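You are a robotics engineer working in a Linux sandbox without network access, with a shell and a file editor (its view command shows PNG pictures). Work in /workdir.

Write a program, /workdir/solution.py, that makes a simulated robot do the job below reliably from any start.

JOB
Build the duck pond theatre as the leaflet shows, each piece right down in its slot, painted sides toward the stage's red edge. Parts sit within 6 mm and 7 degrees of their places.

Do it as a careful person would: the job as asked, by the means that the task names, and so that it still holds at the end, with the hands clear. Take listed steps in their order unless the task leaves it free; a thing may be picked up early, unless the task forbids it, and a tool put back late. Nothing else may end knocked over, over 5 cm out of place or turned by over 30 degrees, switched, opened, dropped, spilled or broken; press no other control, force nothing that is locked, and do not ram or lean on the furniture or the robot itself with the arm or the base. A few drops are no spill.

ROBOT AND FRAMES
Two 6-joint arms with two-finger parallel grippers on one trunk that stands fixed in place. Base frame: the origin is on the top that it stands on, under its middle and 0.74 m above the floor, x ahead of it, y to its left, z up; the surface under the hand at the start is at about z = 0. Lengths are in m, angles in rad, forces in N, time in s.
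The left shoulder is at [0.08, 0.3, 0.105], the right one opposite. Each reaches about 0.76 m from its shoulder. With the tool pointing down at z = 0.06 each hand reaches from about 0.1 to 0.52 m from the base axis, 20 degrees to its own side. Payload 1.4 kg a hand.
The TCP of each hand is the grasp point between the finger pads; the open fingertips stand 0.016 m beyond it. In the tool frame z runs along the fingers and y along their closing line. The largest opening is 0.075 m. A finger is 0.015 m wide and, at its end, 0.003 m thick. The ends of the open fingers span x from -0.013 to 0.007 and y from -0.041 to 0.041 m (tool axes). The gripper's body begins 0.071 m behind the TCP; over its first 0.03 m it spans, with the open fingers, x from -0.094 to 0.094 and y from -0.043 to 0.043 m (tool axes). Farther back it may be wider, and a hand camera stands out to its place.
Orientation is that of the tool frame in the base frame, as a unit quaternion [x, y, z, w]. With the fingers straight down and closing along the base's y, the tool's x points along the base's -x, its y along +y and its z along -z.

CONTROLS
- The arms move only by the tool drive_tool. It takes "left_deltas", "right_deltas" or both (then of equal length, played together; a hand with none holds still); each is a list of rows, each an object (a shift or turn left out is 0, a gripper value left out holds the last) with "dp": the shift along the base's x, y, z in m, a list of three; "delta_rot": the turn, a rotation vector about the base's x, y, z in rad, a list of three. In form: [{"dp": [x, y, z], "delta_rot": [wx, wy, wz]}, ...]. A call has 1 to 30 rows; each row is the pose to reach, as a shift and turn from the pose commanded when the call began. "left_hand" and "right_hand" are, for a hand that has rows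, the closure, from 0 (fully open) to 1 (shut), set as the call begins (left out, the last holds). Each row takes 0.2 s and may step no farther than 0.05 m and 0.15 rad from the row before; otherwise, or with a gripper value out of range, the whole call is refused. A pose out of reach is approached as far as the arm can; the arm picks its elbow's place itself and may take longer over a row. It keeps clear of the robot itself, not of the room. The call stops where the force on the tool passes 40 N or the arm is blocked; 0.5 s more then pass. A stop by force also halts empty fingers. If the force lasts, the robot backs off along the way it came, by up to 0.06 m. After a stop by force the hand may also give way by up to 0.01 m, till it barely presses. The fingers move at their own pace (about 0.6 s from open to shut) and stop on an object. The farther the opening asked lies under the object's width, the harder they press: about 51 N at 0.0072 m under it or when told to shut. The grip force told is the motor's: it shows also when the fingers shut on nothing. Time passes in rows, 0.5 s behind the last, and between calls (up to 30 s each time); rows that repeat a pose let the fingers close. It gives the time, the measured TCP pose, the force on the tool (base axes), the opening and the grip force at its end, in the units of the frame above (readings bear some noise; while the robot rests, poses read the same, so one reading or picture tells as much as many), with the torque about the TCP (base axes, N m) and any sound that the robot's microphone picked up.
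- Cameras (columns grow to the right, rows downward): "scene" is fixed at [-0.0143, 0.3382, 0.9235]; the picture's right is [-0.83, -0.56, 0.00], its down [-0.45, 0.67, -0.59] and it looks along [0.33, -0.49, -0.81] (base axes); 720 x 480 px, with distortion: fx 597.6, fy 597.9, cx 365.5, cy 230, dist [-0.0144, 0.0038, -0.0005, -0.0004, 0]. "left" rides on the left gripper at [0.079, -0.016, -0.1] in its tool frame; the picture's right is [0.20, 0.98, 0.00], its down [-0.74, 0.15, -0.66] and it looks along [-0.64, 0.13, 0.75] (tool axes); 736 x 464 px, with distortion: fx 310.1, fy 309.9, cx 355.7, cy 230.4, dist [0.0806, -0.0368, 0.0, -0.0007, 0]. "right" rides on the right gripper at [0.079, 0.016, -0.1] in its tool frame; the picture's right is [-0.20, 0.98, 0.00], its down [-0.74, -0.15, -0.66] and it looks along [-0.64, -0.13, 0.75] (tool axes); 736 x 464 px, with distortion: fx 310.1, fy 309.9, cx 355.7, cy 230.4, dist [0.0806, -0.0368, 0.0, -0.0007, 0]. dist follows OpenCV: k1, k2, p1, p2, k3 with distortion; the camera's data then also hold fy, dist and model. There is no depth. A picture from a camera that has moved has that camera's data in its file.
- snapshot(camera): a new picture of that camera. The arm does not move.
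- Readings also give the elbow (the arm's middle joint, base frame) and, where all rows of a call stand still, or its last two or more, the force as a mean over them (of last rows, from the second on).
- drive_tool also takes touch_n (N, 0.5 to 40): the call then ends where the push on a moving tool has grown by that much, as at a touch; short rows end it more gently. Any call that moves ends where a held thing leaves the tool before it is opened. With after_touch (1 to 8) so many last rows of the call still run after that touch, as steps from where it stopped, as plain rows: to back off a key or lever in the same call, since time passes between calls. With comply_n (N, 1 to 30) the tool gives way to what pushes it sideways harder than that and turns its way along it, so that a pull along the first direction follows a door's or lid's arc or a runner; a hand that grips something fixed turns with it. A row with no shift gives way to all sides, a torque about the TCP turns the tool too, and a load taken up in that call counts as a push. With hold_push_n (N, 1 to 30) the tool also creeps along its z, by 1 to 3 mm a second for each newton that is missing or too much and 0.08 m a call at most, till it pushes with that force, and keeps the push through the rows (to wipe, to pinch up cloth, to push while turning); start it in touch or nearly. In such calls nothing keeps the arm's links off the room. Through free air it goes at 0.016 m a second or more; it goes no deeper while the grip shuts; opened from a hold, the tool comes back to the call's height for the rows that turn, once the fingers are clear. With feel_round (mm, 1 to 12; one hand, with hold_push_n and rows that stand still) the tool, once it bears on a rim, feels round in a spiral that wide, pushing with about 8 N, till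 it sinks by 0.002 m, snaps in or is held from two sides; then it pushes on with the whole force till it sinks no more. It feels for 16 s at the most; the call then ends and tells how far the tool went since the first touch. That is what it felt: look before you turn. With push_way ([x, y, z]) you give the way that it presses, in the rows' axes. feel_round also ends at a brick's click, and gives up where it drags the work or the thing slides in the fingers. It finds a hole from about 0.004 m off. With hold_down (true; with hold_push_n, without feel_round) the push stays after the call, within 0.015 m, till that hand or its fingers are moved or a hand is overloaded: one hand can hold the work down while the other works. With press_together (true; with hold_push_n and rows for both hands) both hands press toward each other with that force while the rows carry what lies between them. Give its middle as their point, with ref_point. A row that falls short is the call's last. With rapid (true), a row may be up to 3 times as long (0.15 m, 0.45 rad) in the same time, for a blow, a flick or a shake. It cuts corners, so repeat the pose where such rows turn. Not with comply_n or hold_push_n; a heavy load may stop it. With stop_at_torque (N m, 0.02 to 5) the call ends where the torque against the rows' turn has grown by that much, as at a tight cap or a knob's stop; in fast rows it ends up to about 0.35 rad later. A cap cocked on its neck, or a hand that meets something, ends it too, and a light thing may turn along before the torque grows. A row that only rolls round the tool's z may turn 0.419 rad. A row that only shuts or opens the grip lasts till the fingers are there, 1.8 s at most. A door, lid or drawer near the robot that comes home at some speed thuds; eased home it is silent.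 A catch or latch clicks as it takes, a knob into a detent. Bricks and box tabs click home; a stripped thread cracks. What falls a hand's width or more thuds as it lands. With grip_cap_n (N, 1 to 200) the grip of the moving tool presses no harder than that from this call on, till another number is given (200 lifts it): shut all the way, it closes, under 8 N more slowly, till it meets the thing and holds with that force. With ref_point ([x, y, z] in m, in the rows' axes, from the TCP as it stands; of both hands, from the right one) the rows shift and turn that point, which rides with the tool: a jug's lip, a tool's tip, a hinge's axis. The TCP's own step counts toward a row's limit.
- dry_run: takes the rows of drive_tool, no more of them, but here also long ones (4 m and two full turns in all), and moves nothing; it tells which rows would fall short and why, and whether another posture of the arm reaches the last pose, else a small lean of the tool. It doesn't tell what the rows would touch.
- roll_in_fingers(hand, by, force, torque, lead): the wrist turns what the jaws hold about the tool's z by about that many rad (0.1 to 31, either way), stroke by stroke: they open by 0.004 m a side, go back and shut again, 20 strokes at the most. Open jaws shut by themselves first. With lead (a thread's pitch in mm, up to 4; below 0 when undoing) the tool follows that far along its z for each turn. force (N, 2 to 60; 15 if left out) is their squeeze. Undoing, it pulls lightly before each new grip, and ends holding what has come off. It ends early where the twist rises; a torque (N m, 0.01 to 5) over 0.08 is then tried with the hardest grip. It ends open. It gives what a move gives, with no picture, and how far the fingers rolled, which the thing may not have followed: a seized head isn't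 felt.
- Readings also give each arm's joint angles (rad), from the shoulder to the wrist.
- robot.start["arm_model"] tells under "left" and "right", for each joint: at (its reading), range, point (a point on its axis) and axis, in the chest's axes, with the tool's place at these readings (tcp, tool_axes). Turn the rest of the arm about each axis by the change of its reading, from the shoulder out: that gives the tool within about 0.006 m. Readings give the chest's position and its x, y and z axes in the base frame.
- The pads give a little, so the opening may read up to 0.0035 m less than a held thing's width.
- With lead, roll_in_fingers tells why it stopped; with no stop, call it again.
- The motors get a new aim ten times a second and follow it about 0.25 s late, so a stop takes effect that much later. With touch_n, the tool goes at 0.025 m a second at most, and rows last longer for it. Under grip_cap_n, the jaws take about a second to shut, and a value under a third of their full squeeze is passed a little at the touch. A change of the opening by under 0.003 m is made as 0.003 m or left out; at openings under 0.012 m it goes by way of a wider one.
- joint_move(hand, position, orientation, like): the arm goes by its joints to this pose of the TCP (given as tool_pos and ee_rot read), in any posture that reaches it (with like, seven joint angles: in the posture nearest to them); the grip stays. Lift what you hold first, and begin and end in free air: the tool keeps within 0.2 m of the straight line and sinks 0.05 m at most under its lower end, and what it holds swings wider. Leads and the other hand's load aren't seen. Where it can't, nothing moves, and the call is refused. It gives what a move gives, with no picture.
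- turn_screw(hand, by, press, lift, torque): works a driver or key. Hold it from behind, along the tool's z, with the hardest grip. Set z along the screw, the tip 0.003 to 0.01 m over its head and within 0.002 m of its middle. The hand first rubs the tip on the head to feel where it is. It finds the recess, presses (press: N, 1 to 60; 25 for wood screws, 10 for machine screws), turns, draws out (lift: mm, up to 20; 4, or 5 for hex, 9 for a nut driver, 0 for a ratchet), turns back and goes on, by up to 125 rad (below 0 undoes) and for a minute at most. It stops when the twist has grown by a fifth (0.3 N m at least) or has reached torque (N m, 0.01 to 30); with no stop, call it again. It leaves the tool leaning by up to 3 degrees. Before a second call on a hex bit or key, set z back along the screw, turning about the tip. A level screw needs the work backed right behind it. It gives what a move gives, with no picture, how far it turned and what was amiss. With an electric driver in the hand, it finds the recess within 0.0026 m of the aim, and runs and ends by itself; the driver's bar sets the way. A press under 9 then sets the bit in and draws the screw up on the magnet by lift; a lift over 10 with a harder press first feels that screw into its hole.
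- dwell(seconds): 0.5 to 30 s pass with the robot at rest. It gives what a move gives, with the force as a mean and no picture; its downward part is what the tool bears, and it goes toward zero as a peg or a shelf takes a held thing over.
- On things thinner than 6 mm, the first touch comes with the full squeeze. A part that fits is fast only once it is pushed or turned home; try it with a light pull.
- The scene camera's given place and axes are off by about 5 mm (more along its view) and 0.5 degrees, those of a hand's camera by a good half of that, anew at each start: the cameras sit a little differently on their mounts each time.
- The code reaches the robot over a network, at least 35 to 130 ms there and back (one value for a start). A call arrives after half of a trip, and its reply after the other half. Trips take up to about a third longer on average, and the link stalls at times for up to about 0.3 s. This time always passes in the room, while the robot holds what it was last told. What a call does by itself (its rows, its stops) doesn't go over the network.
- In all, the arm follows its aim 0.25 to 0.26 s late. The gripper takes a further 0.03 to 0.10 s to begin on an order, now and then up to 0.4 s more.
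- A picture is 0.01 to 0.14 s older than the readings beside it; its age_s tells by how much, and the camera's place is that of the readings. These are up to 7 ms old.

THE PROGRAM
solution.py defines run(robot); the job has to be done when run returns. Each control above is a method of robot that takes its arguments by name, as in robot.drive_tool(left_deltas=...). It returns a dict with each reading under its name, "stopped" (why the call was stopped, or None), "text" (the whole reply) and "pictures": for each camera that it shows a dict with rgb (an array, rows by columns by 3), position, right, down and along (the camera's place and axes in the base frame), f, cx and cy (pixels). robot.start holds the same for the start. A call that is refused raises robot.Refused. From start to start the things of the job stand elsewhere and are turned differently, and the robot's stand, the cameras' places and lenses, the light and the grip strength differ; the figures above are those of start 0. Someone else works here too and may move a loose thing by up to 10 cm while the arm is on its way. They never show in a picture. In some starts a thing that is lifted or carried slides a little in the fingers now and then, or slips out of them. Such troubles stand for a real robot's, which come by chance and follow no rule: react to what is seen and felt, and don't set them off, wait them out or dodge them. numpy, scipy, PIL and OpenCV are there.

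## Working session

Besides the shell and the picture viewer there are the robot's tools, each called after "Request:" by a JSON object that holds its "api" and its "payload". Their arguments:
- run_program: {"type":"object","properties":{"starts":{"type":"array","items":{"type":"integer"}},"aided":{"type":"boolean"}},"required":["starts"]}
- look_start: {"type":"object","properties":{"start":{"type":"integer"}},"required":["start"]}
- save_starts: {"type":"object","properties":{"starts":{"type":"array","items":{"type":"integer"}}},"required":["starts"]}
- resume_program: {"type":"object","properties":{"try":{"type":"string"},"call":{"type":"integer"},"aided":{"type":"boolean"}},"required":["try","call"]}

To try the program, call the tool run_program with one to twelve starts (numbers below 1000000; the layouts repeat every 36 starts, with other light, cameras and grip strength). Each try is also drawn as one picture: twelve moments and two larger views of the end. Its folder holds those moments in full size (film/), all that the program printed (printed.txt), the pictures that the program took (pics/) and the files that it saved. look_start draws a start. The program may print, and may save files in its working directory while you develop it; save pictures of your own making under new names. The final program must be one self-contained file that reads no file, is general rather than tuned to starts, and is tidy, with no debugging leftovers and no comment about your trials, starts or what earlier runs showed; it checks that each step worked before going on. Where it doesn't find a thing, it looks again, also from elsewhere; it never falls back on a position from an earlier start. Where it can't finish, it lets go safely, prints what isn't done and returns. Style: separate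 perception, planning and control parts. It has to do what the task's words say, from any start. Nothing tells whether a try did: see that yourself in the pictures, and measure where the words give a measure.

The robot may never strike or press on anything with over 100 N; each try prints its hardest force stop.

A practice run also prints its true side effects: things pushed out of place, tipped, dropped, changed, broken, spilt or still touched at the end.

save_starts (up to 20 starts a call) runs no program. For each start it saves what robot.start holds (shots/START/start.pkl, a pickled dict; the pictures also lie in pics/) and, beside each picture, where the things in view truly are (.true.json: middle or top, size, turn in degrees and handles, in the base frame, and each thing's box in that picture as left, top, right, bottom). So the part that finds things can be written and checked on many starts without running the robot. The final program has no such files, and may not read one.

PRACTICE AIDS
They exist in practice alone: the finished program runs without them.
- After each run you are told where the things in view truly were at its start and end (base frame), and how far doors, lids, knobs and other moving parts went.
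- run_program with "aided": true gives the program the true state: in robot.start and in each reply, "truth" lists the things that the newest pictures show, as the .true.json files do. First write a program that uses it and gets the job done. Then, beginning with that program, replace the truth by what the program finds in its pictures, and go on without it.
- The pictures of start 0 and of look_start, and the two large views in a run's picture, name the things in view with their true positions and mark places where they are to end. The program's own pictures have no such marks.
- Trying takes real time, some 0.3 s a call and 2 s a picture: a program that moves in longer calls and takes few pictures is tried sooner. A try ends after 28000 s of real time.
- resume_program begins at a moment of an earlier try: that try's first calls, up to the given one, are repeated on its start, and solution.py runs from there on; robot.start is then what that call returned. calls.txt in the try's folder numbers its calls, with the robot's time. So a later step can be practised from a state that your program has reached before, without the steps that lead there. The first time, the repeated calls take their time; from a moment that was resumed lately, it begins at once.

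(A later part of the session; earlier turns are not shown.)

```bash
cd /workdir; cat src/p6_eyes.py src/p8_control.py
```

```text
# ======================================================================================
# Perception: the world as seen
# ======================================================================================


class Thing(Body):
    """A loose body, known to the belief by its name."""

    def __init__(self, name, shape, part=None):
        super().__init__(shape, np.eye(4))
        self.name, self.part, self.lost = name, part, False


class World:
    """The board, the stage, the pieces and the room, in the board's frame."""
    IN_SLOT = spread(0.0002, 0.0005, 0.0002, 0.003, 0.012, 0.008)
    BRUSHED = spread(0.0006, 0.0006, 0, 0, 0, 0.004)

    def __init__(self):
        self.belief, kit = Belief(), kit_list()
        self.board, self.room, self.trunk = (Body(shape, np.eye(4)) for shape in (board_shape(), room_shape(), trunk_shape()))
        self.stage = Thing("stage", stage_shape(kit))
        self.pieces = {part.name: Thing(part.name, part.shape, part) for part in kit}
        self.belief.reset("stage", 4 * self.BRUSHED, np.eye(4))
        for part in kit:
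            self.belief.reset(part.name, self.IN_SLOT + (4 * self.BRUSHED if part.rests_on else 0), part.rack)

    def update(self):
        self.trunk.pose = inverse(self.belief["board"])
        for thing in (self.stage, *self.pieces.values()):
            thing.pose = self.belief.where(thing.name)

    def bodies(self):
        self.update()
        return [self.board, self.stage] + [piece for piece in self.pieces.values() if not piece.lost]

    def giving_way(self, body, piece):
        """The body as it stands once a hand at the piece's seat has brushed it aside in its slot."""
        if not isinstance(body, Thing) or self.belief.carriers[body.name] != "stage":
            return body
        side = np.sign(body.part.seat[0, 3] - piece.part.seat[0, 3])
        foot = pose((body.part.seat[0, 3], 0, STAGE_TOP * MM))
        leaning = self.stage.pose @ foot @ pose(rotation=about(1, side * SLOT_PLAY)) @ inverse(foot) @ body.part.seat
        return Body(body.shape, leaning) if side else body

    def holder(self, piece):
        return self.belief.carriers[piece.name] if self.belief.carriers[piece.name] in HANDS else None

    def held_by(self, hand):
        return next((piece for piece in self.pieces.values() if self.holder(piece) == hand), None)

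    def bearers(self, piece):
        return [self.pieces[name] for name in piece.part.rests_on]

    def goal(self, piece):
        """Where the piece belongs, given how the stage and the pieces that are to bear it stand now."""
        seat = piece.part.seat
        goal, bearers = self.belief.where("stage") @ seat, self.bearers(piece)
        places = [self.belief.where(bearer.name) @ inverse(bearer.part.seat) for bearer in bearers]
        if len(bearers) == 1:
            return pose((places[0] @ seat)[:3, 3], goal[:3, :3])
        if len(bearers) == 2:
            ends = [carry(place, (*bearer.part.seat[:2, 3], seat[2, 3])) for place, bearer in zip(places, bearers)]
            across = ends[0] - ends[1]
            return pose((*np.mean(ends, 0)[:2], goal[2, 3]), about(2, np.arctan2(-across[0], across[1])))
        return goal

    def offsets(self, piece):
        """How far the two ends of the piece's tabs are from where they belong."""
        ends = np.array([(0, 1, 0), (0, -1, 0)]) * piece.part.span
        return carry(self.belief.where(piece.name), ends) - carry(self.goal(piece), ends)

    def is_seated(self, piece, height=0.002):
        slant = np.linalg.norm(difference(self.belief.where(piece.name), self.goal(piece))[3:])
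        return (np.abs(self.offsets(piece)) < (0.003, 0.003, height)).all() and slant < 0.1

    def jolt(self, thing):
        """The covariance of the jump that a thing makes when it slides in the fingers or is knocked."""
        if self.holder(thing):
            return self.belief.slip(thing.name, spread(0.005, 0, 0.005, 0, 0.07, 0))
        if thing is self.stage or (thing.part.rests_on and self.belief.carriers[thing.name] is None):
            return spread(0.005, 0.005, 0, 0, 0, 0.04)
        return spread(0.0005, 0.001, 0.004, 0.04, 0.03, 0.01)

    def arm_balls(self, hand):
        belief = self.belief
        return carry(belief.stand(hand), CHAINS[hand].balls(belief.joints(hand), belief.gaps[hand]))


class Eyes:
    """Takes pictures and corrects the belief by them."""
    CAMERA_NOISE = spread([0.0001] * 3, [0.0007] * 3)
    PIECE_NOISE = spread([0.00008] * 3, [0.0008] * 3)
    FEWEST, GOOD = 20, 0.55

    def __init__(self, robot, world):
        self.robot, self.world, self.belief = robot, world, world.belief
        self.rng = np.random.default_rng(0)

    def view(self, camera):
        view = View(self.robot.snapshot(camera=camera)["pictures"][camera])
        view.camera = camera
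        return view

    def place(self, view):
        """Gives the view its camera's pose and marks what the arms hide; returns all that may show in it."""
        scene = self.world.bodies()
        view.pose = self.belief.where(view.camera)
        view.cover[:] = np.inf
        for hand, chain in CHAINS.items():
            solid = np.ones(len(chain.radii), bool)
            if view.camera != "scene":
                solid[:len(chain.hand)] = chain.hand[:, 2] < (-0.05 if hand == view.camera else -0.04)
                scene += finger_bodies(self.belief.tool(hand), self.belief.gaps[hand])
            balls = self.world.arm_balls(hand)
            solid &= np.linalg.norm(balls - view.pose[:3, 3], axis=1) > chain.radii + 0.03
            view.cover_with(balls[solid], chain.radii[solid] + (0.005 if hand == view.camera else 0.008))
        return scene

    def fit(self, view, targets, jolted=None, size=1):
        """Fits the targets to a view, perhaps allowing that one of them has jumped."""
        scene, things = self.place(view), [target for target in targets if target is not self.world.board]
        rates, covariance = self.belief.rates([view.camera] + [thing.name for thing in things]), self.belief.covariance.copy()
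        if jolted:
            block = self.belief.blocks[jolted.name]
            covariance[block, block] += size ** 2 * self.world.jolt(jolted)
        prior = rates @ covariance @ rates.T + block_diag(self.CAMERA_NOISE, *[self.PIECE_NOISE] * len(things))
        fit = Fit([view], targets, scene, [view, *things], prior)
        fit.hunt(self.rng)
        fit.refine()
        fit.evidence, supports = (covariance, rates, prior), {target: fit.support(target) for target in targets}
        fit.shares = {target: share for target, (count, share) in supports.items() if count >= self.FEWEST}
        fit.merit = sum((count * share + 6) / (count + 12) for count, share in supports.values()) - 0.05 * bool(jolted)
        fit.least = min(fit.shares.values(), default=0)
        fit.jolted = jolted
        REPORT(fit, 0)
        return fit

    def best_fit(self, view, targets):
        best = self.fit(view, targets)
        for target in sorted(best.shares, key=best.shares.get):
            for size in (1, 2.5):
                if best.shares.get(target, 1) < (0.9 if size == 1 and target is not self.world.stage else 0.68):
                    rival = self.fit(view, targets, target if isinstance(target, Thing) else None, size)
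                    best = max(best, rival, key=lambda fit: fit.merit)
        if best.jolted:
            SAY("jolted", best.jolted.name)
        return best

    def take_in(self, fit):
        self.belief.covariance = fit.evidence[0]
        self.belief.absorb(*fit.evidence[1:], fit.root @ fit.state, fit.covariance())
        self.world.update()

    def look(self, camera, *pieces):
        """Corrects the belief by a new picture. Tells of each thing that should show in it whether it was there."""
        view, targets, sight = self.view(camera), [self.world.board, self.world.stage, *pieces], {}
        while targets:
            best = self.best_fit(view, targets)
            if not best.shares:
                break
            if best.least >= self.GOOD:
                self.take_in(best)
                sight.update(dict.fromkeys(best.shares, True))
                break
            worst = min(best.shares, key=best.shares.get)
            sight[worst] = False
            targets = [target for target in targets if target is not worst]
        self.world.update()
        return sight

    def calibrate_mount(self, hand):
        """Finds where the camera sits on the hand from the outline of the fingers."""
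        view, name = self.view(hand), (hand, "mount")
        fingers, chain = finger_bodies(np.eye(4), self.belief.gaps[hand]), CHAINS[hand]
        prior = self.belief.doubt(name) + 4 * self.CAMERA_NOISE
        best = None
        for _ in range(3):
            view.pose = self.belief[name]
            rear = chain.hand[:, 2] < -0.04
            view.cover_with(chain.hand_balls(self.belief.gaps[hand])[rear][:-7], chain.hand[rear, 3][:-7] + 0.01)
            fit = Fit([view], fingers, fingers, [view], prior)
            fit.hunt(self.rng)
            fit.refine()
            if best is None or fit.support()[1] > best.support()[1]:
                best = fit
            if best.support()[1] > 0.8:
                break
        REPORT(best, 0)
        if best.support()[1] > 0.55:
            self.belief.absorb(np.eye(len(self.belief.state))[self.belief.blocks[name]], prior, best.root @ best.state, best.covariance())
        return best.support()[1] > 0.55

    def find_board(self):
        """Finds the board anywhere on the table, first by its colours and then by its edges."""
        view = self.view("scene")
        if "scene" not in self.belief.blocks:
            self.belief.reset("scene", spread([0.006] * 3, [0.009] * 3), view.told)
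        self.belief.reset("board", np.zeros((6, 6)), np.eye(4))
        self.place(view)
        above = np.array([0, 0, 50.0])
        rays = unit(np.array(list(itertools.product(np.arange(-0.135, 0.23, 0.012), np.arange(-0.405, 0.41, 0.015), [0]))) - above)
        reach, colours = trace(above, rays, [self.world.board, self.world.stage])
        spots = above + rays * np.minimum(reach, above[2])[:, None]
        soft = cv2.GaussianBlur(view.image, (0, 0), 2.5)
        centre, span = np.array([0.32, -0.1, 0.0]), np.array([0.16, 0.28, 0.3])
        for count in ((13, 23, 7), (7, 7, 7), (7, 7, 7)):
            guesses = centre + span * np.array(list(itertools.product(*(np.linspace(-1, 1, n) for n in count))))
            frames = pose(guesses * (1, 1, 0), about(2, guesses[:, 2]))
            centre, span = guesses[np.argmax([likeness(view, soft, carry(frame, spots), colours) for frame in frames])], 2.4 * span / count
        self.belief.reset("board", spread(0.008, 0.008, 0.002, 0, 0, 0.025), pose(centre * (1, 1, 0), about(2, centre[2])))
        return self.look("scene").get(self.world.board, False)


def likeness(view, image, points, colours):
    """How well the colours of a picture at these points go with those expected."""
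    shown = view.shows(points)
    if shown.sum() < 0.2 * len(points):
        return -1.0
    cells = view.project(points[shown]).astype(int)
    seen, expected = image[cells[:, 1], cells[:, 0]], colours[shown]
    seen, expected = seen - seen.mean(0), expected - expected.mean(0)
    return (seen * expected).sum() / np.sqrt((seen ** 2).sum() * (expected ** 2).sum() + 1)
# ======================================================================================
# Control
# ======================================================================================


class Trouble(Exception):
    """A step did not work."""


def read_joints(reply, hand):
    """The joint angles are told coarsely, so they are refined by the tool's pose. The third of seven is not a joint."""
    chain, q = CHAINS[hand], np.delete(reply[hand + "_joint angles"], 2)
    tool = pose(reply[hand + "_tool_pos"], Rotation.from_quat(reply[hand + "_ee_rot"]).as_matrix())
    rates, noise = chain.rates(q), spread([0.17] * 3, [1] * 3)
    return q + rates.T @ np.linalg.solve(rates @ rates.T + noise, difference(tool, chain.tool(q)))


def damped_step(rates, wanted, chosen):
    """The step of the chosen joints that comes nearest to the wanted change."""
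    rates = rates * chosen
    return np.linalg.solve(rates.T @ rates + 1e-4 * np.eye(6), rates.T @ wanted)


class Arm:
    """Drives one arm. A moving joint trails its command by a lead that grows with its load. A resting joint sticks
    till the command is half as far ahead again, so small steps are made by swings that fade out round the aim."""
    LEAD = np.array([0.0045, 0.003, 0.013, 0.008, 0.008, 0.0085])
    LEAD_PER_LOAD = np.array([0, 0.0018, 0, 0.008, 0.018, 0])
    BIAS = np.array([0, -0.002, -0.002, -0.0023, -0.0007, 0])
    SWINGS = np.repeat([1.9, -1.7, 1.5, -1.3, 1.1, -0.9], 2)
    SHOULDER = np.eye(6)[1]

    def __init__(self, robot, hand, belief):
        self.robot, self.hand, self.belief, self.chain = robot, hand, belief, CHAINS[hand]
        self.command, self.extra = None, {way: np.zeros(6) for way in (1, 0, -1)}
        self._note(robot.start)

    @property
    def reading(self):
        return self.belief.readings[self.hand]

    @property
    def gap(self):
        return self.belief.gaps[self.hand]

    @property
    def tool(self):
        return self.belief.tool(self.hand)

    def _note(self, reply):
        for hand in HANDS:
            self.belief.read(hand, read_joints(reply, hand), reply[hand + "_finger_gap"])

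    def _friction(self, q):
        return self.LEAD + self.LEAD_PER_LOAD * np.abs(self.chain.load(q))

    def _lead(self, q, ways):
        return self.BIAS + ways * self._friction(q) + np.abs(ways) * np.where(ways > 0, self.extra[1], self.extra[-1])

    def _learn(self, ways):
        """Corrects the leads of the joints that have just moved freely these ways."""
        surprise = self.command - self.reading - self._lead(self.reading, ways)
        for way in (1, -1):
            self.extra[way] += 0.4 * np.where(ways == way, np.clip(surprise, -0.006, 0.006), 0)

    def anchor(self):
        """Makes the present pose the commanded one, which the robot does not tell."""
        q = np.clip(self.reading, self.chain.LOW + 0.01, self.chain.HIGH - 0.01)
        tool = self.chain.tool(q)
        self._note(self.robot.joint_move(hand=self.hand, position=tool[:3, 3].tolist(), like=np.insert(q, 2, 0).tolist(),
                                         orientation=Rotation.from_matrix(tool[:3, :3]).as_quat().tolist()))
        self.command = q

    def send(self, commands, gap=None):
        """Plays commanded joint angles, one set a row; a step that is too long for a row takes several."""
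        options = {} if gap is None else {self.hand + "_hand": float(np.clip(1 - gap / WIDEST_GAP, 0, 1))}
        rows = [self.command]
        for q in np.clip(commands, self.chain.LOW + 0.004, self.chain.HIGH - 0.004):
            step = difference(self.chain.tool(q), self.chain.tool(rows[-1]))
            count = int(max(np.linalg.norm(step[:3]) / 0.044, np.linalg.norm(step[3:]) / 0.135)) + 1
            rows += list(np.linspace(rows[-1], q, count + 1)[1:])
        for first in range(1, len(rows), 30):
            part, origin, self.command = rows[first:first + 30], self.chain.tool(self.command), None
            steps = [difference(tool, origin) for tool in self.chain.tool(part)]
            deltas = [{"dp": step[:3].tolist(), "delta_rot": step[3:].tolist()} for step in steps]
            reply = self.robot.drive_tool(**{self.hand + "_deltas": deltas}, **options)
            self._note(reply)
            if reply["stopped"] or "out of reach" in reply["text"]:
                raise Trouble("the %s arm stopped: %s" % (self.hand, reply["stopped"] or "out of reach"))
            self.command = part[-1]

    def grip(self, gap, rows=3):
        self.send([self.command] * rows, gap)

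    def travel(self, space, path):
        """Follows a path of true joint angles, slowly where there is little room."""
        self.extra = {way: 0.6 * extra for way, extra in self.extra.items()}
        rows = []
        for a, b in zip(path, path[1:]):
            q = np.linspace(a, b, 60)
            tools = self.chain.tool(q)
            shift = np.linalg.norm(np.diff(tools[:, :3, 3], axis=0), axis=1)
            swing = np.linalg.norm(np.diff(tools[:, :3, :3], axis=0), axis=(1, 2)) / np.sqrt(2)
            pace = np.clip(0.9 * minimum_filter1d(space.clearance(q), 9)[1:], 0.007, 0.032)
            times = np.r_[0, np.cumsum(np.maximum(shift, 0.26 * swing) / pace)]
            marks = np.interp(np.linspace(0, times[-1], int(times[-1]) + 2)[1:], times, np.linspace(0, 1, 60))
            q, ways = a + (b - a) * np.r_[marks, 1, 1][:, None], np.sign(b - a)
            rows += list(q - self.belief.joint_errors(self.hand, q, ways) + self._lead(q, ways))
        self.send(rows + rows[-1:])
        self.belief.ways[self.hand] = ways

    def glide(self, tool, pace=0.006):
        """Moves the tool in a straight line to a pose in the board's frame. Tells the ways of the joints that slid."""
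        start, before = self.tool, self.reading
        step = difference(tool, start)
        count = int(max(np.linalg.norm(step[:3]), 0.2 * np.linalg.norm(step[3:])) / pace) + 1
        line = np.array([nudged(start, step * part) for part in np.linspace(0, 1, count + 1)])
        path = self.chain.solve(inverse(self.belief.stand(self.hand)) @ line)
        if np.isnan(path).any():
            raise Trouble("the %s arm does not reach" % self.hand)
        ways, rows = self.belief.ways[self.hand].copy(), []
        moving = np.abs(path - path[0]).max(0) > 0.15 * self._friction(before)
        for last, q in zip(path, path[1:]):
            ways = np.where(moving & (np.abs(q - last) > 1e-4), np.sign(q - last), ways)
            aim = q - self.belief.joint_errors(self.hand, q - (path[0] - before), ways)
            rows.append(np.where(moving, aim + self._lead(aim, np.sign(ways)), before + self.BIAS))
        self.send([rows[0] - 0.8 * moving * (path[1] - path[0])] + rows + rows[-1:] * 2)
        return np.where(moving & (ways * (self.reading - before) > 0.004), np.sign(ways), 0)

    def rates(self, point):
        """How a frame that rides with the tool shifts and turns with each joint, in the board's frame."""
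        q, stand = self.belief.joints(self.hand), self.belief.stand(self.hand)
        moved = stand @ self.chain.tool(q + 1e-5 * np.eye(6)) @ point
        return np.array([difference(frame, self.tool @ point) for frame in moved]).T / 1e-5

    def trim(self, aim, weights, point=np.eye(4)):
        """One correction of a frame that rides with the tool: a glide if it is far from the aim, else a small step
        by as few joints as serve."""
        miss = difference(self.tool @ point, aim)
        if np.linalg.norm(weights @ miss) > 0.006:
            self._learn(self.glide(aim @ inverse(point)))
            SAY("settle", difference(self.tool @ point, aim), "glide")
            return
        rates, friction, wanted = self.rates(point), self._friction(self.reading), -weights @ miss
        weighted = weights @ rates
        scatter = np.square(0.16 * friction * np.linalg.norm(weighted, axis=0)) + (0.005 * friction) ** 2
        steps = [damped_step(weighted, wanted, np.array(chosen)) for chosen in itertools.product((0, 1), repeat=6)][1:]
        step = min(steps, key=lambda s: np.square(weighted @ s - wanted).sum() + scatter[s != 0].sum() + 3e-4 * s @ s)
        swing = (step != 0) * friction * np.where(np.abs(rates[2]) > 0.1, np.sign(rates[2]), np.sign(step))
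        ways = np.where(step == 0, self.belief.ways[self.hand], 0)
        middle = self.belief.joints(self.hand) + step - self.belief.joint_errors(self.hand, self.reading, ways)
        self.send(middle + self.BIAS + (step != 0) * self.extra[0] + np.r_[self.SWINGS, 0][:, None] * swing)
        self.extra[0] += 0.4 * (step != 0) * np.clip(middle - self.reading, -0.005, 0.005)
        self.belief.shake(self.hand, ways, step != 0)
        SAY("settle", difference(self.tool @ point, aim), "%.2f>%.2f" % (np.linalg.norm(wanted) / MM, np.linalg.norm(weights @ difference(self.tool @ point, aim)) / MM), step / MM)

    def settle(self, aim, weights, tolerance, tries):
        for _ in range(tries):
            if np.linalg.norm(weights @ difference(self.tool, aim)) > tolerance:
                self.trim(aim, weights)

    def plunge(self, angle):
        """Lowers the tool by the shoulder alone, so that it keeps to one arc however the joint slips."""
        rest, lead = self.reading + self.BIAS, self._friction(self.reading)
        self.send(rest + self.SHOULDER * (lead + angle * np.array([0, 0.4, 0.7, 1, 1])[:, None]))
```

```bash
cd /workdir; cat src/p7_plan.py
```

```text
# ======================================================================================
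# Planning
# ======================================================================================

UP = np.array([0, 0, 1.0])


def other(hand):
    return HANDS[hand == "left"]


def nearest(bodies, centres, radii, horizon=0.04):
    """For each set of balls the least distance to the bodies, up to the horizon."""
    least = np.full(centres.shape[:-1], horizon)
    radii = np.broadcast_to(radii, least.shape)
    for body in bodies:
        local = carry(inverse(body.pose), centres)
        near = np.maximum(body.shape.low - local, local - body.shape.high).max(-1) - radii < least
        if near.any():
            least[near] = np.minimum(least[near], body.shape.distance(local[near]) - radii[near])
    return least.min(-1)


def between(first, first_radii, second, second_radii):
    """The least distance between two sets of balls."""
    squares = (first ** 2).sum(-1)[..., :, None] + (second ** 2).sum(-1)[..., None, :] - 2 * first @ np.swapaxes(second, -1, -2)
    return (np.sqrt(np.maximum(squares, 0)) - first_radii[:, None] - second_radii).min((-1, -2))


class Space:
    """The room that one arm has, with a certain gap between its fingers and perhaps a piece between them."""
    LEAST_MARGIN = 0.045

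    def __init__(self, world, hand, gap, held=None, grip=None, without=(), extra=(), alone=False):
        self.chain, self.gap, self.stand = CHAINS[hand], gap, world.belief.stand(hand)
        self.bodies = [world.room, world.trunk, *extra] + [b for b in world.bodies() if b is not held and b not in without]
        self.load = None if held is None else carry(grip, held.shape.points[held.shape.rank < 0.12])
        self.rival = None if alone else world.arm_balls(other(hand))
        self.errors = world.belief.joint_errors(hand, world.belief.readings[hand], np.zeros(6))

    def near_seat(self, world, piece):
        self.bodies = [world.giving_way(body, piece) for body in self.bodies]
        return self

    def balls(self, q):
        return carry(self.stand, self.chain.balls(q, self.gap))

    def solve(self, tool):
        return self.chain.solve(inverse(self.stand) @ tool)

    def tool(self, q):
        return self.stand @ self.chain.tool(q)

    def margin(self, q):
        return np.minimum(self.chain.margin(q), self.chain.margin(q - self.errors))

    def clearance(self, q):
        """For a stack of joint angles; where a joint is too near its limit there is none."""
        reached = self.margin(q) > self.LEAST_MARGIN
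        result, q = np.full(len(q), -1.0), q[reached]
        if len(q):
            centres, radii = self.balls(q), self.chain.radii
            if self.load is not None:
                centres = np.concatenate([carry(self.tool(q), self.load), centres], 1)
                radii = np.r_[np.full(len(self.load), MM), radii]
            least = nearest(self.bodies, centres[:, :-5], radii[:-5])
            least = np.minimum(least, 2 * (between(centres[:, :-15], radii[:-15], centres[:, -9:], radii[-9:]) - 0.012))
            if self.rival is not None:
                least = np.minimum(least, between(centres, radii, self.rival, self.chain.berth))
            result[reached] = least
        return result

    def line(self, tool, shift, step=0.004):
        """Joint angles along a straight shift of the tool."""
        count = int(np.ceil(np.linalg.norm(shift) / step))
        return self.solve(shifted(tool, np.linspace(0, 1, count + 1)[:, None] * shift))

    def way_out(self, tool):
        """The best straight shift in the plane of the pads that takes the fingers clear, and the clearance on it."""
        best = (-np.inf, None, -1)
        for angle in np.radians([0, 20, -20, 40, -40, 65, -65, 90, -90]):
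            way = tool[:3, :3] @ (np.sin(angle), 0, -np.cos(angle))
            clearances = self.clearance(self.line(tool, 0.1 * way, 0.005))
            for end in range(3, len(clearances)):
                least = clearances[:end + 1].min()
                if clearances[end] > 0.009 and least > -0.002:
                    score = min(least, 0.004) * 1000 - 0.4 * abs(angle) - 0.08 * end + 40 * min(clearances[end], 0.016)
                    best = max(best, (score, 0.005 * end * way, least), key=lambda option: option[0])
        return best[1:]


class Router:
    """Finds paths in joint space that keep more room the farther they are from their ends."""
    ROOM = 0.018
    WEIGHTS = np.array([0.45, 0.45, 0.35, 0.26, 0.2, 0.12])

    def __init__(self, space, start, goal, rng):
        self.space, self.rng, self.ends = space, rng, np.array([start, goal])
        space.LEAST_MARGIN = min(space.LEAST_MARGIN, space.margin(self.ends).min() - 0.005)
        self.at_ends = np.maximum(space.clearance(self.ends), -0.004)

    def length(self, step):
        return np.linalg.norm(step * self.WEIGHTS, axis=-1)

    def free(self, a, b):
        q = np.linspace(a, b, int(self.length(b - a) / 0.006) + 2)
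        needed = np.minimum(self.room, (self.at_ends - 0.0015 + 0.12 * self.length(q[:, None] - self.ends)).min(1))
        return all((self.space.clearance(q[part]) >= needed[part]).all() for part in (np.s_[3::6], np.s_[:]))

    def route(self):
        for self.room in (self.ROOM, self.ROOM / 2):
            path = list(self.ends) if self.free(*self.ends) else self._grown()
            if path:
                return self._shortened(path)
        return None

    def _grown(self):
        chain = self.space.chain
        low, high = np.maximum(self.ends.min(0) - 0.8, chain.LOW), np.minimum(self.ends.max(0) + 0.8, chain.HIGH)
        trees = [[[end]] for end in self.ends]
        for attempt in range(700):
            grown, opposite = trees[attempt % 2], trees[1 - attempt % 2]
            aim = self.rng.uniform(low, high)
            branch = min(grown, key=lambda path: self.length(path[-1] - aim))
            if attempt < 8 or self.rng.random() < 0.25:
                branch = grown[-1] if attempt < 8 else grown[self.rng.integers(len(grown))]
                shift = 0.04 * UP + self.rng.normal(0, 0.002 if attempt < 8 else 0.03, 3)
                aim = self.space.solve(nudged(self.space.tool(branch[-1]), np.r_[shift, self.rng.normal(0, 0.02 if attempt < 8 else 0.15, 3)]))
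            if np.isnan(aim).any():
                continue
            node = branch[-1] + (aim - branch[-1]) * min(1, self.rng.uniform(0.04, 0.16) / self.length(aim - branch[-1]))
            if self.free(branch[-1], node):
                grown.append(branch + [node])
                meeting = min(opposite, key=lambda path: self.length(path[-1] - node))
                if self.free(node, meeting[-1]):
                    path = grown[-1] + meeting[::-1]
                    return path[::-1] if attempt % 2 else path
        return None

    def _shortened(self, path):
        kept, here = [path[0]], 0
        while here < len(path) - 1:
            here = next(k for k in range(len(path) - 1, here, -1) if k == here + 1 or self.free(path[here], path[k]))
            kept.append(path[here])
        return kept


class Grasp:
    """A hand, the tool's pose in the frame of the piece that it takes, and the piece's width there. If it takes
    the piece from the other hand, the offer is that arm's joint angles."""
    OPENING, RELEASE = 0.010, 0.005

    def __init__(self, hand, tool, width, offer=None):
        self.hand, self.tool, self.width, self.offer = hand, tool, width, offer


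def thickness(piece):
    return piece.shape.handle.high[2] - piece.shape.handle.low[2]


def face_grasps(piece):
    """Poses of the tool that pinch the piece by its faces, with a mark for how well each holds it."""
    solid = piece.shape.handle
    step = np.clip((solid.high - solid.low)[:2] / 12, 0.003, 0.011)
    middle = (solid.high + solid.low) / 2
    offsets = [np.arange(-int(h / s), int(h / s) + 1) * s for h, s in zip((solid.high - solid.low)[:2] / 2, step)]
    spots = np.array([(middle[2], middle[0] + y, middle[1] + z) for y in offsets[0] for z in offsets[1]])
    tools, marks = [], []
    for side, tilt in itertools.product((1, -1), np.radians(np.arange(-170, 181, 10))):
        axes = about(0, tilt) @ np.array([[0, side, 0], [side, 0, 0], [0, 0, -1]])
        frames = pose(spots - axes @ PINCH, axes)
        cover = (solid.distance(carry(frames, PAD)) < -0.0008).mean(1)
        roots = carry(frames, [(x, 0, -0.055) for x in np.linspace(-0.09, 0.005, 12)])
        kept = (cover > 0.45) & (piece.shape.distance(roots).min(1) > 0)
        mark = 4 * np.minimum(cover, 0.85) - 14 * np.abs(spots[:, 1]) - 3 * spots[:, 2] - 0.3 * min(tilt ** 2, 2)
        tools.append(frames[kept])
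        marks.append(mark[kept])
    return np.concatenate(tools), np.concatenate(marks)


class Station:
    """Where a hand takes a piece, or leaves it in its seat, with a mark for how well each grasp suits that."""

    def __init__(self, world, piece, hand, tools, width, room, at_seat):
        rise = piece.part.gates[0, 0] + 0.005
        places = [world.goal(piece) @ piece.part.way_in(h) if at_seat else shifted(piece.pose, h * UP) for h in (0, rise)]
        self.tools, self.room, self.exits = places[0] @ tools, room, {}
        gap = width + (Grasp.RELEASE if at_seat else Grasp.OPENING)
        self.open = Space(world, hand, gap, without=[piece], alone=True)
        shut = Space(world, hand, width, without=[piece], alone=True)
        if at_seat:
            self.open.near_seat(world, piece), shut.near_seat(world, piece)
        low, high = (shut.solve(place @ tools) for place in places)
        margins = np.minimum(shut.margin(low), shut.margin(high))
        self.marks = np.full(len(tools), -np.inf)
        self.open.LEAST_MARGIN = shut.LEAST_MARGIN = 0.03 + 12 * room
        reached = np.flatnonzero(margins > shut.LEAST_MARGIN)
        for batch in np.array_split(reached, len(reached) // 200 + 1) if len(reached) else ():
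            least = self.open.clearance(low[batch])
            batch, least = batch[least > room], least[least > room]
            least = np.minimum(least, shut.clearance(high[batch]))
            self.marks[batch] = np.where(least > room, 7 * np.minimum(margins[batch], 0.2) + 400 * np.minimum(least, 0.005), -np.inf)
        self.open.bodies.append(Body(piece.shape, places[0]))

    def has_exit(self, index):
        if index not in self.exits:
            out, least = self.open.way_out(self.tools[index])
            self.exits[index] = out is not None and least > min(self.room - 0.001, 0.001)
        return self.exits[index]


def can_set_in(world, piece):
    """Whether the hand that holds the piece can bring it to its seat as it is held now."""
    tool = inverse(world.belief[piece.name])[None]
    station = Station(world, piece, world.holder(piece), tool, thickness(piece), -0.0015, True)
    return np.isfinite(station.marks[0])


def find_offer(world, piece, give, take, rng):
    """Joint angles at which one hand holds the piece out for the other, or None."""
    giver = Space(world, give.hand, give.width, piece, inverse(give.tool), alone=True)
    taker = Space(world, take.hand, take.width + Grasp.OPENING, without=[piece], alone=True)
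    spots = carry(world.trunk.pose, rng.uniform((0.15, -0.2, 0.18), (0.45, 0.2, 0.45), (6000, 3)))
    frames = pose(spots, Rotation.from_quat(rng.normal(size=(len(spots), 4))).as_matrix())
    for _ in range(3):
        margins = np.min([space.margin(space.solve(frames @ grasp.tool @ pose((0, 0, back))))
                          for space, grasp in ((giver, give), (taker, take)) for back in (0, -0.05)], 0)
        order = np.argsort(frames[:, 2, 3] - 2 * np.minimum(margins, 0.25))[:60]
        frames = frames[order[margins[order] > 0]]
        if len(frames) == 0:
            return None
        q = giver.solve(frames @ give.tool), taker.solve(frames @ take.tool)
        roomy = np.minimum(giver.clearance(q[0]), taker.clearance(q[1])) > 0.03
        for k in np.flatnonzero(roomy & (np.minimum(giver.margin(q[0]), taker.margin(q[1])) > 0.12))[:4]:
            sides = [Space(world, grasp.hand, grasp.width + Grasp.OPENING, without=[piece], extra=[Body(piece.shape, frames[k])])
                     for grasp in (give, take)]
            sides[0].rival, sides[1].rival = sides[1].balls(q[1][k]), sides[0].balls(q[0][k])
            if all(side.way_out(frames[k] @ grasp.tool)[1] > 0.003 for side, grasp in zip(sides, (give, take))):
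                return q[0][k]
        frames = np.repeat(frames, 60, 0)
        frames = pose(frames[:, :3, 3] + rng.normal(0, 0.03, (len(frames), 3)),
                      Rotation.from_rotvec(rng.normal(0, 0.2, (len(frames), 3))).as_matrix() @ frames[:, :3, :3])
    return None


def keep_apart(first, second):
    """Whether both hands have room to hold a piece by these grasps at once."""
    balls = [carry(grasp.tool, CHAINS[grasp.hand].hand_balls(grasp.width + Grasp.OPENING)) for grasp in (first, second)]
    chain = CHAINS[first.hand]
    return between(balls[0], chain.hand[:, 3], balls[1], chain.berth[:len(chain.hand)]) > 0.005


class GraspPlanner:
    """Finds the shortest chain of grasps, from hand to hand, that takes a piece to its seat."""

    def __init__(self, world, piece, rng, room):
        self.world, self.piece, self.rng = world, piece, rng
        self.tools, self.marks = face_grasps(piece)
        self.width, self.holder = thickness(piece), world.holder(piece)
        self.goals = {hand: Station(world, piece, hand, self.tools, self.width, room, True) for hand in HANDS}
        self.starts = {hand: Station(world, piece, hand, self.tools, self.width, room, False) for hand in HANDS if not self.holder}

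    def direct(self):
        """A grasp that serves from where the piece stands to its seat."""
        options = [(self.marks[k] + both[k], hand, k) for hand in self.starts
                   for both in [np.minimum(self.starts[hand].marks, self.goals[hand].marks)] for k in np.flatnonzero(np.isfinite(both))]
        for _, hand, k in sorted(options, reverse=True)[:60]:
            if self.starts[hand].has_exit(k) and self.goals[hand].has_exit(k):
                return Grasp(hand, self.tools[k], self.width)
        return None

    def indirect(self):
        if self.holder:
            held = Grasp(self.holder, inverse(self.world.belief[self.piece.name]), self.world.belief.gaps[self.holder])
            return self._passed_on([(0, held, None)])
        return self._passed_on([(mark, grasp, lambda k=k, hand=hand: self.starts[hand].has_exit(k))
                                for hand in HANDS for mark, grasp, k in self._some(hand, self.starts[hand].marks)])

    def _some(self, hand, suits, count=60):
        """A varied choice among the better grasps."""
        marks = self.marks + suits
        order = np.argsort(-marks - 0.5 * self.rng.gumbel(size=len(marks)))[:count]
        return [(marks[k], Grasp(hand, self.tools[k], self.width), k) for k in order if np.isfinite(marks[k])]

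    def _passed_on(self, firsts):
        """The next grasp of the best chain that begins with one of these and has one or two changes of hand."""
        lasts = {hand: self._some(hand, self.goals[hand].marks) for hand in HANDS}
        middles = {hand: self._some(hand, 0, 150) for hand in HANDS}
        chains = [(mark + last_mark, check, k, first, last) for mark, first, check in firsts for last_mark, last, k in lasts[other(first.hand)]]
        longer = [(mark + middle[0] + last[0], check, last[2], first, middle[1], last[1])
                  for mark, first, check in firsts if lasts[first.hand] for middle in middles[other(first.hand)]
                  for last in [lasts[first.hand][self.rng.integers(len(lasts[first.hand]))]]]
        for options in (chains, longer):
            searches = 0
            for _, check, k, *grasps in sorted(options, key=lambda chain: -chain[0]):
                pairs = list(zip(grasps, grasps[1:]))
                if not all(keep_apart(*pair) for pair in pairs) or (check and not check()) or not self.goals[grasps[-1].hand].has_exit(k):
                    continue
                offers = [find_offer(self.world, self.piece, *pair, self.rng) for pair in pairs]
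                if all(offer is not None for offer in offers):
                    grasps[1].offer = offers[0]
                    return grasps[1] if self.holder else grasps[0]
                searches += 1
                if searches > 40:
                    break
        return None


def choose_grasp(world, piece, rng):
    """The next grasp on the piece's way: roomy rather than tight, and by one hand rather than by two."""
    planners = []
    for room in (0.0025, 0.0005):
        planners.append(GraspPlanner(world, piece, rng, room))
        if grasp := planners[-1].direct():
            return grasp
    return planners[0].indirect() or planners[1].indirect()


def choose_view(world, space, hand, points, facing, rng, distance=0.15, room=0.02):
    """Joint angles from which the hand's camera sees the points best: from the side they face, and from no
    nearer than the distance."""
    chain, mount, target, here = space.chain, world.belief[hand, "mount"], points.mean(0), world.belief.joints(hand)
    scene = world.bodies()

    def framed(local):
        slopes = local[..., :2] / np.maximum(local[..., 2:], 1e-3)
        return np.minimum(1.05 - np.abs(slopes[..., 0]), np.minimum(slopes[..., 1] + 0.68, 0.6 * np.abs(slopes[..., 0]) - 0.05 - slopes[..., 1]))

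    def share_seen(camera):
        eye = camera[:3, 3]
        lengths, rays = np.linalg.norm(points - eye, axis=1), unit(points - eye)
        seen = (trace(eye, rays, scene, 0.3 * MM)[0] > lengths - MM) & (framed(rays @ camera[:3, :3]) > 0)
        along = np.clip((space.rival - eye) @ rays.T, 0, lengths)
        gaps = np.linalg.norm(eye + along[..., None] * rays - space.rival[:, None], axis=2)
        return (seen & (gaps > chain.radii[:, None]).all(0)).mean()

    q, best = rng.uniform(chain.LOW, chain.HIGH, (30000, 6)), []
    q[:, 0] = rng.uniform(-1.3, 1.7, len(q))
    for scatter in (0.25, 0.12, 0.06):
        cameras = space.tool(q) @ mount
        offsets = cameras[:, :3, 3] - target
        lengths = np.linalg.norm(offsets, axis=1)
        scores = np.log(np.maximum(offsets @ unit(np.asarray(facing, float)), 1e-3) / lengths) - np.abs(np.log(lengths / distance))
        scores += 4 * np.minimum(framed(carry(inverse(cameras), target[None])[:, 0]), 0.25) - 0.06 * np.linalg.norm(q - here, axis=1)
        order = np.flatnonzero((space.margin(q) > 0.08) & (cameras[:, 2, 3] > 0.05) & (offsets[:, 2] > 0.01))
        order = order[np.argsort(-scores[order])][:300]
        order = order[space.clearance(q[order]) > room][:25]
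        best = sorted(best + [(scores[k] + 3 * share_seen(cameras[k]), q[k]) for k in order], key=lambda option: -option[0])[:5]
        if not best:
            return None
        q = np.vstack([angles + rng.normal(0, scatter, (500, 6)) for _, angles in best])
    return best[0][1]
```

```bash
cd /workdir; cat src/p9_job.py; cat dev/rig.py
```

```text
# ======================================================================================
# The job
# ======================================================================================


class Builder:
    PARKED = np.array([-0.75, -0.35, 1.45, 1.1, 1.57, 0.0])
    ROUGHLY = np.diag([1, 1, 0.5, 0.05, 0.05, 0.05])
    FEELERS = np.array([(0, 0), (0, 0), (1, 0), (-1, 0), (0, 1.3), (0, -1.3)]) * MM

    def __init__(self, robot):
        self.robot, self.world = robot, World()
        self.belief, self.eyes = self.world.belief, Eyes(robot, self.world)
        self.arms = {hand: Arm(robot, hand, self.belief) for hand in HANDS}
        self.rng = np.random.default_rng(1)

    # Moving about

    def space(self, hand, **options):
        held = self.world.held_by(hand)
        return Space(self.world, hand, self.arms[hand].gap, held, held and self.belief[held.name], **options)

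    def go(self, hand, q):
        if q is None or np.isnan(q).any():
            raise Trouble("the %s arm does not reach" % hand)
        space = self.space(hand)
        path = Router(space, self.belief.joints(hand), q, self.rng).route()
        if path is None:
            raise Trouble("no free path for the %s arm" % hand)
        self.arms[hand].travel(space, path)

    def park(self, hand):
        if np.abs(self.belief.joints(hand) - self.PARKED).max() > 0.15:
            self.go(hand, self.PARKED)

    def withdraw(self, hand, space):
        """Draws open fingers off what is between them."""
        arm, space.LEAST_MARGIN = self.arms[hand], 0.01
        out = space.way_out(arm.tool)[0]
        arm.glide(shifted(arm.tool, -0.035 * arm.tool[:3, 2] if out is None else out))

    # Looking

    def look(self, camera, *pieces):
        sight = self.eyes.look(camera, *pieces)
        if sight.get(self.world.stage) is False:
            SAY("stage missed")
            self.belief.loosen("stage", 60 * World.BRUSHED)
            sight = self.eyes.look(camera, *pieces)
        return sight

    def watch(self, hand, points, facing, pieces=(), **options):
        """Moves a hand to where it sees the points, and looks."""
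        self.go(hand, choose_view(self.world, self.space(hand), hand, points, facing, self.rng, **options))
        return self.look(hand, *pieces)

    def prepare(self):
        if not self.eyes.find_board():
            raise Trouble("the stage is not in sight")
        for hand, arm in self.arms.items():
            arm.anchor()
            self.eyes.calibrate_mount(hand)
            arm.glide(shifted(arm.tool, 0.03 * UP), 0.02)
            self.park(hand)
        for hand, arm in self.arms.items():
            side = -CHAINS[hand].side
            for (x, y), (u, v), distance in (((0.03, 0.12), (-0.3, 0.2), 0.33), ((0, 0), (0, 1), 0.25), ((0.03, 0.2), (-0.8, -0.3), 0.25)):
                spots = np.array(list(itertools.product((-0.08, 0, 0.08), (-0.1, 0, 0.1), [0.03]))) + (x, side * y, 0)
                self.watch(hand, spots, (u, side * v, 1), distance=distance, room=0.039)
                if arm.gap > 0.05:
                    arm.grip(0.014, 5)
                    self.eyes.calibrate_mount(hand)
            self.park(hand)

    def feel(self, piece):
        """Makes sure by the gap between the fingers that the piece is still there."""
        hand = self.world.holder(piece)
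        if self.arms[hand].gap < 0.0015:
            self.belief.hand_over(piece.name, None)
            piece.lost = True
            raise Trouble("the %s has slipped out of the %s hand" % (piece.name, hand))

    def check_grip(self, piece):
        """Finds how the piece sits in its hand now, with the other hand's camera and its own."""
        hand, near = self.world.holder(piece), (piece, *self.world.bearers(piece))
        for slide, facing in ((0.006, (-1, 0, 0.3)), (0.012, (-1, 0, 1)), (0.015, (1, 0, 1))):
            self.feel(piece)
            self.belief.let_slip(piece.name, spread(slide, 0, slide, 0, 10 * slide, 0))
            self.world.update()
            points = carry(piece.pose, piece.shape.points[piece.shape.rank < 40 / len(piece.shape.rank)])
            if self.watch(other(hand), points, piece.pose[:3, :3] @ facing, near).get(piece):
                self.look(hand, *near)
                return
        raise Trouble("the %s is not to be seen in the hand" % piece.name)

    def look_both(self, piece):
        near = (piece, *self.world.bearers(piece))
        sights = [self.look(hand, *near).get(piece) for hand in sorted(HANDS, key=lambda hand: hand == self.world.holder(piece))]
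        return any(sights)

    # Taking

    def close_on(self, piece, grasp):
        hand, arm = grasp.hand, self.arms[grasp.hand]
        if abs(arm.gap - grasp.width - Grasp.OPENING) > 0.0025:
            arm.grip(grasp.width + Grasp.OPENING)
        space, planned = self.space(hand), piece.pose
        space.LEAST_MARGIN = 0.02
        out = space.way_out(planned @ grasp.tool)[0]
        if out is None:
            raise Trouble("no way for the fingers to the %s" % piece.name)
        self.go(hand, space.solve(shifted(planned @ grasp.tool, out)))
        if self.look(hand, piece).get(piece) is False or np.linalg.norm(piece.pose[:3, 3] - planned[:3, 3]) > 0.012:
            raise Trouble("the %s is not where it was" % piece.name)
        weights = np.diag([0.5, 1, 0.5, 0.03, 0.03, 0.03]) @ np.kron(np.eye(2), arm.tool[:3, :3].T)
        arm.settle(shifted(piece.pose @ grasp.tool, out), weights, 0.002, 2)
        arm.glide(piece.pose @ grasp.tool)
        self.look(hand, piece)
        arm.settle(piece.pose @ grasp.tool, weights, 0.0012, 3)
        arm.grip(0, 6)
        SAY("shut", difference(arm.tool, piece.pose @ grasp.tool), arm.gap)
        if not -0.004 < arm.gap - grasp.width < 0.002 or arm.gap < 0.0015:
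            raise Trouble("the fingers have missed the %s" % piece.name)

    def take(self, piece, grasp):
        arm = self.arms[grasp.hand]
        self.park(other(grasp.hand))
        self.close_on(piece, grasp)
        self.belief.loosen(piece.name, World.IN_SLOT)
        self.belief.hand_over(piece.name, grasp.hand)
        lifted = shifted(arm.tool, (piece.part.gates[0, 0] + 0.008) * UP)
        arm.glide(lifted, 0.003)
        if arm.tool[2, 3] < lifted[2, 3] - 0.003:
            arm.glide(shifted(lifted, 0.002 * UP), 0.003)
        self.belief.loosen("board", spread(0.0002, 0.0002, 0, 0, 0, 0.0005))
        self.belief.lay_flat(piece.name)
        self.belief.let_slip(piece.name, spread(0.002, 0, 0.002, 0, 0.02, 0))
        self.feel(piece)
        self.look(grasp.hand, piece)
        SAY("grip", difference(self.belief[piece.name], inverse(grasp.tool)))

    def pass_on(self, piece, grasp):
        giver = self.arms[other(grasp.hand)]
        self.park(grasp.hand)
        self.go(giver.hand, grasp.offer)
        self.check_grip(piece)
        self.close_on(piece, grasp)
        self.feel(piece)
        self.belief.hand_over(piece.name, grasp.hand)
        giver.grip(giver.gap + Grasp.OPENING + 0.001, 4)
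        self.belief.lay_flat(piece.name)
        self.withdraw(giver.hand, self.space(giver.hand))
        self.park(giver.hand)

    # Setting in

    def tool_for(self, piece, height, offset=0.0):
        return self.world.goal(piece) @ piece.part.way_in(height, offset) @ inverse(self.belief[piece.name])

    def bring(self, piece):
        """Carries the piece to the roomiest height from which it can sink straight to its seat."""
        hand, (gate, offset) = self.world.holder(piece), piece.part.gates[0]
        space, yielding = self.space(hand, alone=True), self.space(hand, alone=True).near_seat(self.world, piece)
        space.LEAST_MARGIN = yielding.LEAST_MARGIN = 0.02
        q = space.solve(np.array([self.tool_for(piece, gate + rise, offset) for rise in np.arange(0.006, 0.06, 0.004)]))
        room = np.where(np.minimum.accumulate(yielding.clearance(q)) > -0.002, np.minimum(space.clearance(q), 0.022), -1)
        self.park(other(hand))
        self.go(hand, q[np.argmax(room - 1e-4 * np.arange(len(q)))])

    def line_up(self, piece, gate, offset, feeler):
        """Sets the piece's tip on the arc that leads through the gate. Tells how far the shoulder has to turn."""
        arm, part, tip = self.arms[self.world.holder(piece)], piece.part, pose((0, 0, -gate))
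        for trims in range(9):
            point = self.belief[piece.name] @ tip
            rate = arm.rates(point)[:, 1]
            way = rate / -rate[2]
            entry = shifted(self.world.goal(piece) @ part.way_in(gate - 0.001, offset) @ tip, (*feeler, 0))
            aim = nudged(entry, -0.006 * way)
            miss = difference(arm.tool @ point, aim)
            weights = np.diag([1, 0.8, 0.25 if miss[2] < 0 else 0.1, max(0.02, 0.3 * part.span), 0.015, max(0.015, part.span)])
            weights[:, 2] += weights @ (way * (1, 1, 0, 1, 1, 1))
            if np.linalg.norm(weights @ miss) < 0.0006 + 0.00005 * trims or trims == 8:
                SAY("lined", miss, trims, way * MM ** 0)
                return max(miss[2] + 0.011, 0.005) / -rate[2]
            arm.trim(aim, weights, point)
            self.look(arm.hand, piece, *self.world.bearers(piece))

    def pass_gate(self, piece, gate, offset):
        """Lines the piece up over a gate and lets it plunge through; where it catches, lifts it and aims anew."""
        arm = self.arms[self.world.holder(piece)]

        def height():
            return self.world.offsets(piece)[:, 2].max()

        for attempt, feeler in enumerate(self.FEELERS):
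            arm.settle(self.tool_for(piece, gate + 0.006, offset), self.ROUGHLY, 0.004, 1)
            self.feel(piece)
            self.belief.let_slip(piece.name, spread(0.001, 0.0001, 0.001, 0.002, 0.01, 0.002))
            for bearer in self.world.bearers(piece):
                self.belief.loosen(bearer.name, 0.3 * World.IN_SLOT)
            if not self.look_both(piece):
                raise Trouble("the %s has moved in the fingers" % piece.name)
            arm.plunge(self.line_up(piece, gate, offset, feeler))
            SAY("plunged", self.world.offsets(piece).ravel(), attempt)
            if height() > gate - 0.0035:
                arm.glide(self.tool_for(piece, gate - 0.007, offset), 0.003)
                SAY("pushed", self.world.offsets(piece).ravel())
            self.belief.loosen("stage", World.BRUSHED)
            if height() < gate - 0.0035:
                return
        raise Trouble("the %s does not go in" % piece.name)

    def set_in(self, piece):
        hand = self.world.holder(piece)
        arm = self.arms[hand]
        self.bring(piece)
        self.check_grip(piece)
        if not can_set_in(self.world, piece):
            return
        for gate, offset in piece.part.gates:
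            self.pass_gate(piece, gate, offset)
        arm.glide(self.tool_for(piece, 0), 0.003)
        self.belief.let_slip(piece.name, spread(0.002, 0.0003, 0.002, 0.01, 0.02, 0.01))
        for bearer in self.world.bearers(piece):
            self.belief.loosen(bearer.name, World.IN_SLOT)
        seen = self.look_both(piece)
        SAY("sunk", self.world.offsets(piece).ravel(), seen)
        if not seen or not self.world.is_seated(piece, piece.part.gates[-1, 0] - 0.003):
            raise Trouble("the %s is not down in its seat" % piece.name)
        self.belief.hand_over(piece.name, "stage")
        arm.grip(thickness(piece) + Grasp.RELEASE, 4)
        self.withdraw(hand, self.space(hand).near_seat(self.world, piece))
        self.belief.loosen("stage", World.BRUSHED)
        self.belief.loosen(piece.name, spread(0.001, 0.001, 0.003, 0.02, 0.025, 0.01))
        for bearer in self.world.bearers(piece):
            self.belief.loosen(bearer.name, World.IN_SLOT)
        seen = self.look_both(piece)
        SAY("left", self.world.offsets(piece).ravel(), seen)

    # The whole

    def come_clear(self):
        """After a step has failed: lifts what is held out of its slot and draws empty hands back."""
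        for arm in self.arms.values():
            if arm.command is None:
                arm.anchor()
        for hand, arm in sorted(self.arms.items(), key=lambda item: bool(self.world.held_by(item[0]))):
            space = self.space(hand)
            space.LEAST_MARGIN = 0
            if self.world.held_by(hand):
                room = space.clearance(space.line(arm.tool, 0.04 * UP))
                arm.glide(shifted(arm.tool, 0.004 * np.argmax(np.minimum(room, 0.006)) * UP), 0.003)
            elif space.clearance(self.belief.joints(hand)[None])[0] < 0.006:
                arm.grip(arm.gap + 0.006 if arm.gap < 0.02 else None, 4)
                self.withdraw(hand, self.space(hand))

    def advance(self, piece):
        """Does the next thing that the piece needs."""
        self.world.update()
        if piece.lost:
            raise Trouble("the %s is lost" % piece.name)
        if self.world.holder(piece) and can_set_in(self.world, piece):
            return self.set_in(piece)
        grasp = choose_grasp(self.world, piece, self.rng)
        if grasp is None:
            raise Trouble("no way to grasp the %s" % piece.name)
        SAY("grasp", piece.name, grasp.hand, grasp.tool[:3, 2], carry(grasp.tool, PINCH) * 1000)
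        return self.pass_on(piece, grasp) if self.world.holder(piece) else self.take(piece, grasp)

    def is_done(self, piece):
        return not piece.lost and not self.world.holder(piece) and self.world.is_seated(piece)

    def install(self, piece):
        troubled = False
        for _ in range(10):
            if self.is_done(piece):
                break
            try:
                if troubled:
                    self.come_clear()
                self.advance(piece)
                troubled = False
            except (Trouble, self.robot.Refused) as trouble:
                print("Trying again:", trouble)
                troubled = True
        return self.is_done(piece)
"""dev harness: logs calls, draws fits"""
import lib
from lib import *
import traceback
class Spy:
    def __init__(s,robot): s.r=robot; s.Refused=robot.Refused; s.start=robot.start; s.n=0; s.log=[]; s.last=robot.start; s.b=None; s.t=0; s.pic=None
    def __getattr__(s,name):
        def call(**kw):
            t=time.time(); r=getattr(s.r,name)(**kw); s.n+=1; s.t+=time.time()-t
            if name!='snapshot':
                s.last=r
                if r.get('stopped') or 'out of reach' in r['text']: print('!!',s.n,name,r.get('stopped'),[l for l in r['text'].split('\n') if ':' not in l[:24]])
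            else:
                s.pic=r; os.makedirs('fits',exist_ok=True); cv2.imwrite('fits/%04d.png'%s.n,r['pictures'][kw['camera']]['rgb'][...,::-1],[16,1])
            s.log.append((name,kw,{k:v for k,v in r.items() if k not in('pictures','text')})); return r
        return call
S=dict(spy=None,views=[],quiet=False)
def SAY(tag,*a):
    print('  [%d] %s'%(S['spy'].n,tag),*[np.array2string(x*1000,precision=1) if isinstance(x,np.ndarray) and x.shape==(6,) and i==0 else np.array2string(x,precision=1) if isinstance(x,np.ndarray) else x for i,x in enumerate(a)],flush=True)
def REPORT(fit,attempt):
    spy=S['spy']; v=fit.views[0]; b=spy.b; n=spy.n
    sup=[fit.support(t) for t in fit.targets]; d=(fit.root@fit.state).reshape(-1,6)*1000
    txt='%d %s %s'%(n,v.camera,' '.join('%s:%d/%.2f'%(getattr(t,'name','b')[:5],*x) for t,x in zip(fit.targets,sup)))
    if getattr(fit,'jolted',None): txt+=' J:'+fit.jolted.name[:5]
    print('    look',txt,' '.join(np.array2string(x,precision=1).replace('  ',' ') for x in d),flush=True)
    os.makedirs('fits',exist_ok=True)
    if not os.path.exists('fits/%04d.jpg'%n): cv2.imwrite('fits/%04d.jpg'%n,draw(v,fit.sets,2,flip=v.camera!='scene',text=txt,hid=True)[...,::-1],[1,75])
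    be=b.belief; pic=spy.pic['pictures'][v.camera]
    S['views'].append(dict(n=n,merit=getattr(fit,'merit',0),camera=v.camera,pose=v.pose.copy(),sup=sup,readings=dict(be.readings),gaps=dict(be.gaps),ways={k:x.copy() for k,x in be.ways.items()},
        commands={h:a.command for h,a in b.arms.items()},pieces={k:p.pose.copy() for k,p in b.world.pieces.items()},stage=b.world.stage.pose.copy(),carriers=dict(be.carriers),targets=[getattr(t,'name',None) for t in fit.targets],
        tools={h:be.tool(h) for h in HANDS} if 'board' in be.blocks else None,pic={k:x for k,x in pic.items() if k!='rgb'}))
lib.SAY=SAY; lib.REPORT=REPORT
def rigged(job):
    def run(robot):
        spy=S['spy']=Spy(robot); t=time.time()
        try:
            spy.b=b=Builder(spy); job(b,spy)
        except Exception: traceback.print_exc(file=sys.stdout)
        finally:
            print('calls',spy.n,'real %.0f'%(time.time()-t),'in calls %.0f'%spy.t,'cpu %.0f'%time.process_time(),'MB',__import__('resource').getrusage(0).ru_maxrss//1024)
            pickle.dump(dict(log=spy.log,views=S['views']),open('log.pkl','wb'))
    return run
def folder(run,st='*'): return sorted(glob.glob('/workdir/runs/%03d_start%s'%(run,st)))[0]
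class Pic(dict):
    def __missing__(s,k):
        if k!='rgb': raise KeyError(k)
        return cv2.imread(s.path)[...,::-1]
def load(run,st='*'):
    f=folder(run,st); d=pickle.load(open(f+'/log.pkl','rb'))
    for v in d['views']:
        if 'rgb' in v['pic']: v['pic']['rgb']=cv2.imdecode(v['pic']['rgb'],1)
        else: v['pic']=Pic(v['pic']); v['pic'].path=f+'/fits/%04d.png'%v['n']
    return d
def checkpoint(b,tag):
    os.makedirs('state',exist_ok=True)
    pickle.dump(dict(belief=b.belief.__dict__,lost={k:p.lost for k,p in b.world.pieces.items()},arms={h:(a.command,a.extra) for h,a in b.arms.items()}),open('state/%04d.pkl'%S['spy'].n,'wb'))
    print('== [%d] %s t=%.0f cpu=%.0f'%(S['spy'].n,tag,S['spy'].last['time_s'],time.process_time()),flush=True)
    pickle.dump(dict(log=S['spy'].log,views=S['views']),open('log.pkl','wb'))
def restore(b,run,st,n):
    d=pickle.load(open(folder(run,st)+'/state/%04d.pkl'%n,'rb')); b.belief.__dict__.update(d['belief'])
    for k,p in b.world.pieces.items(): p.lost=d['lost'][k]
    for h,a in b.arms.items(): a.command,a.extra=d['arms'][h]
    b.world.update()
```

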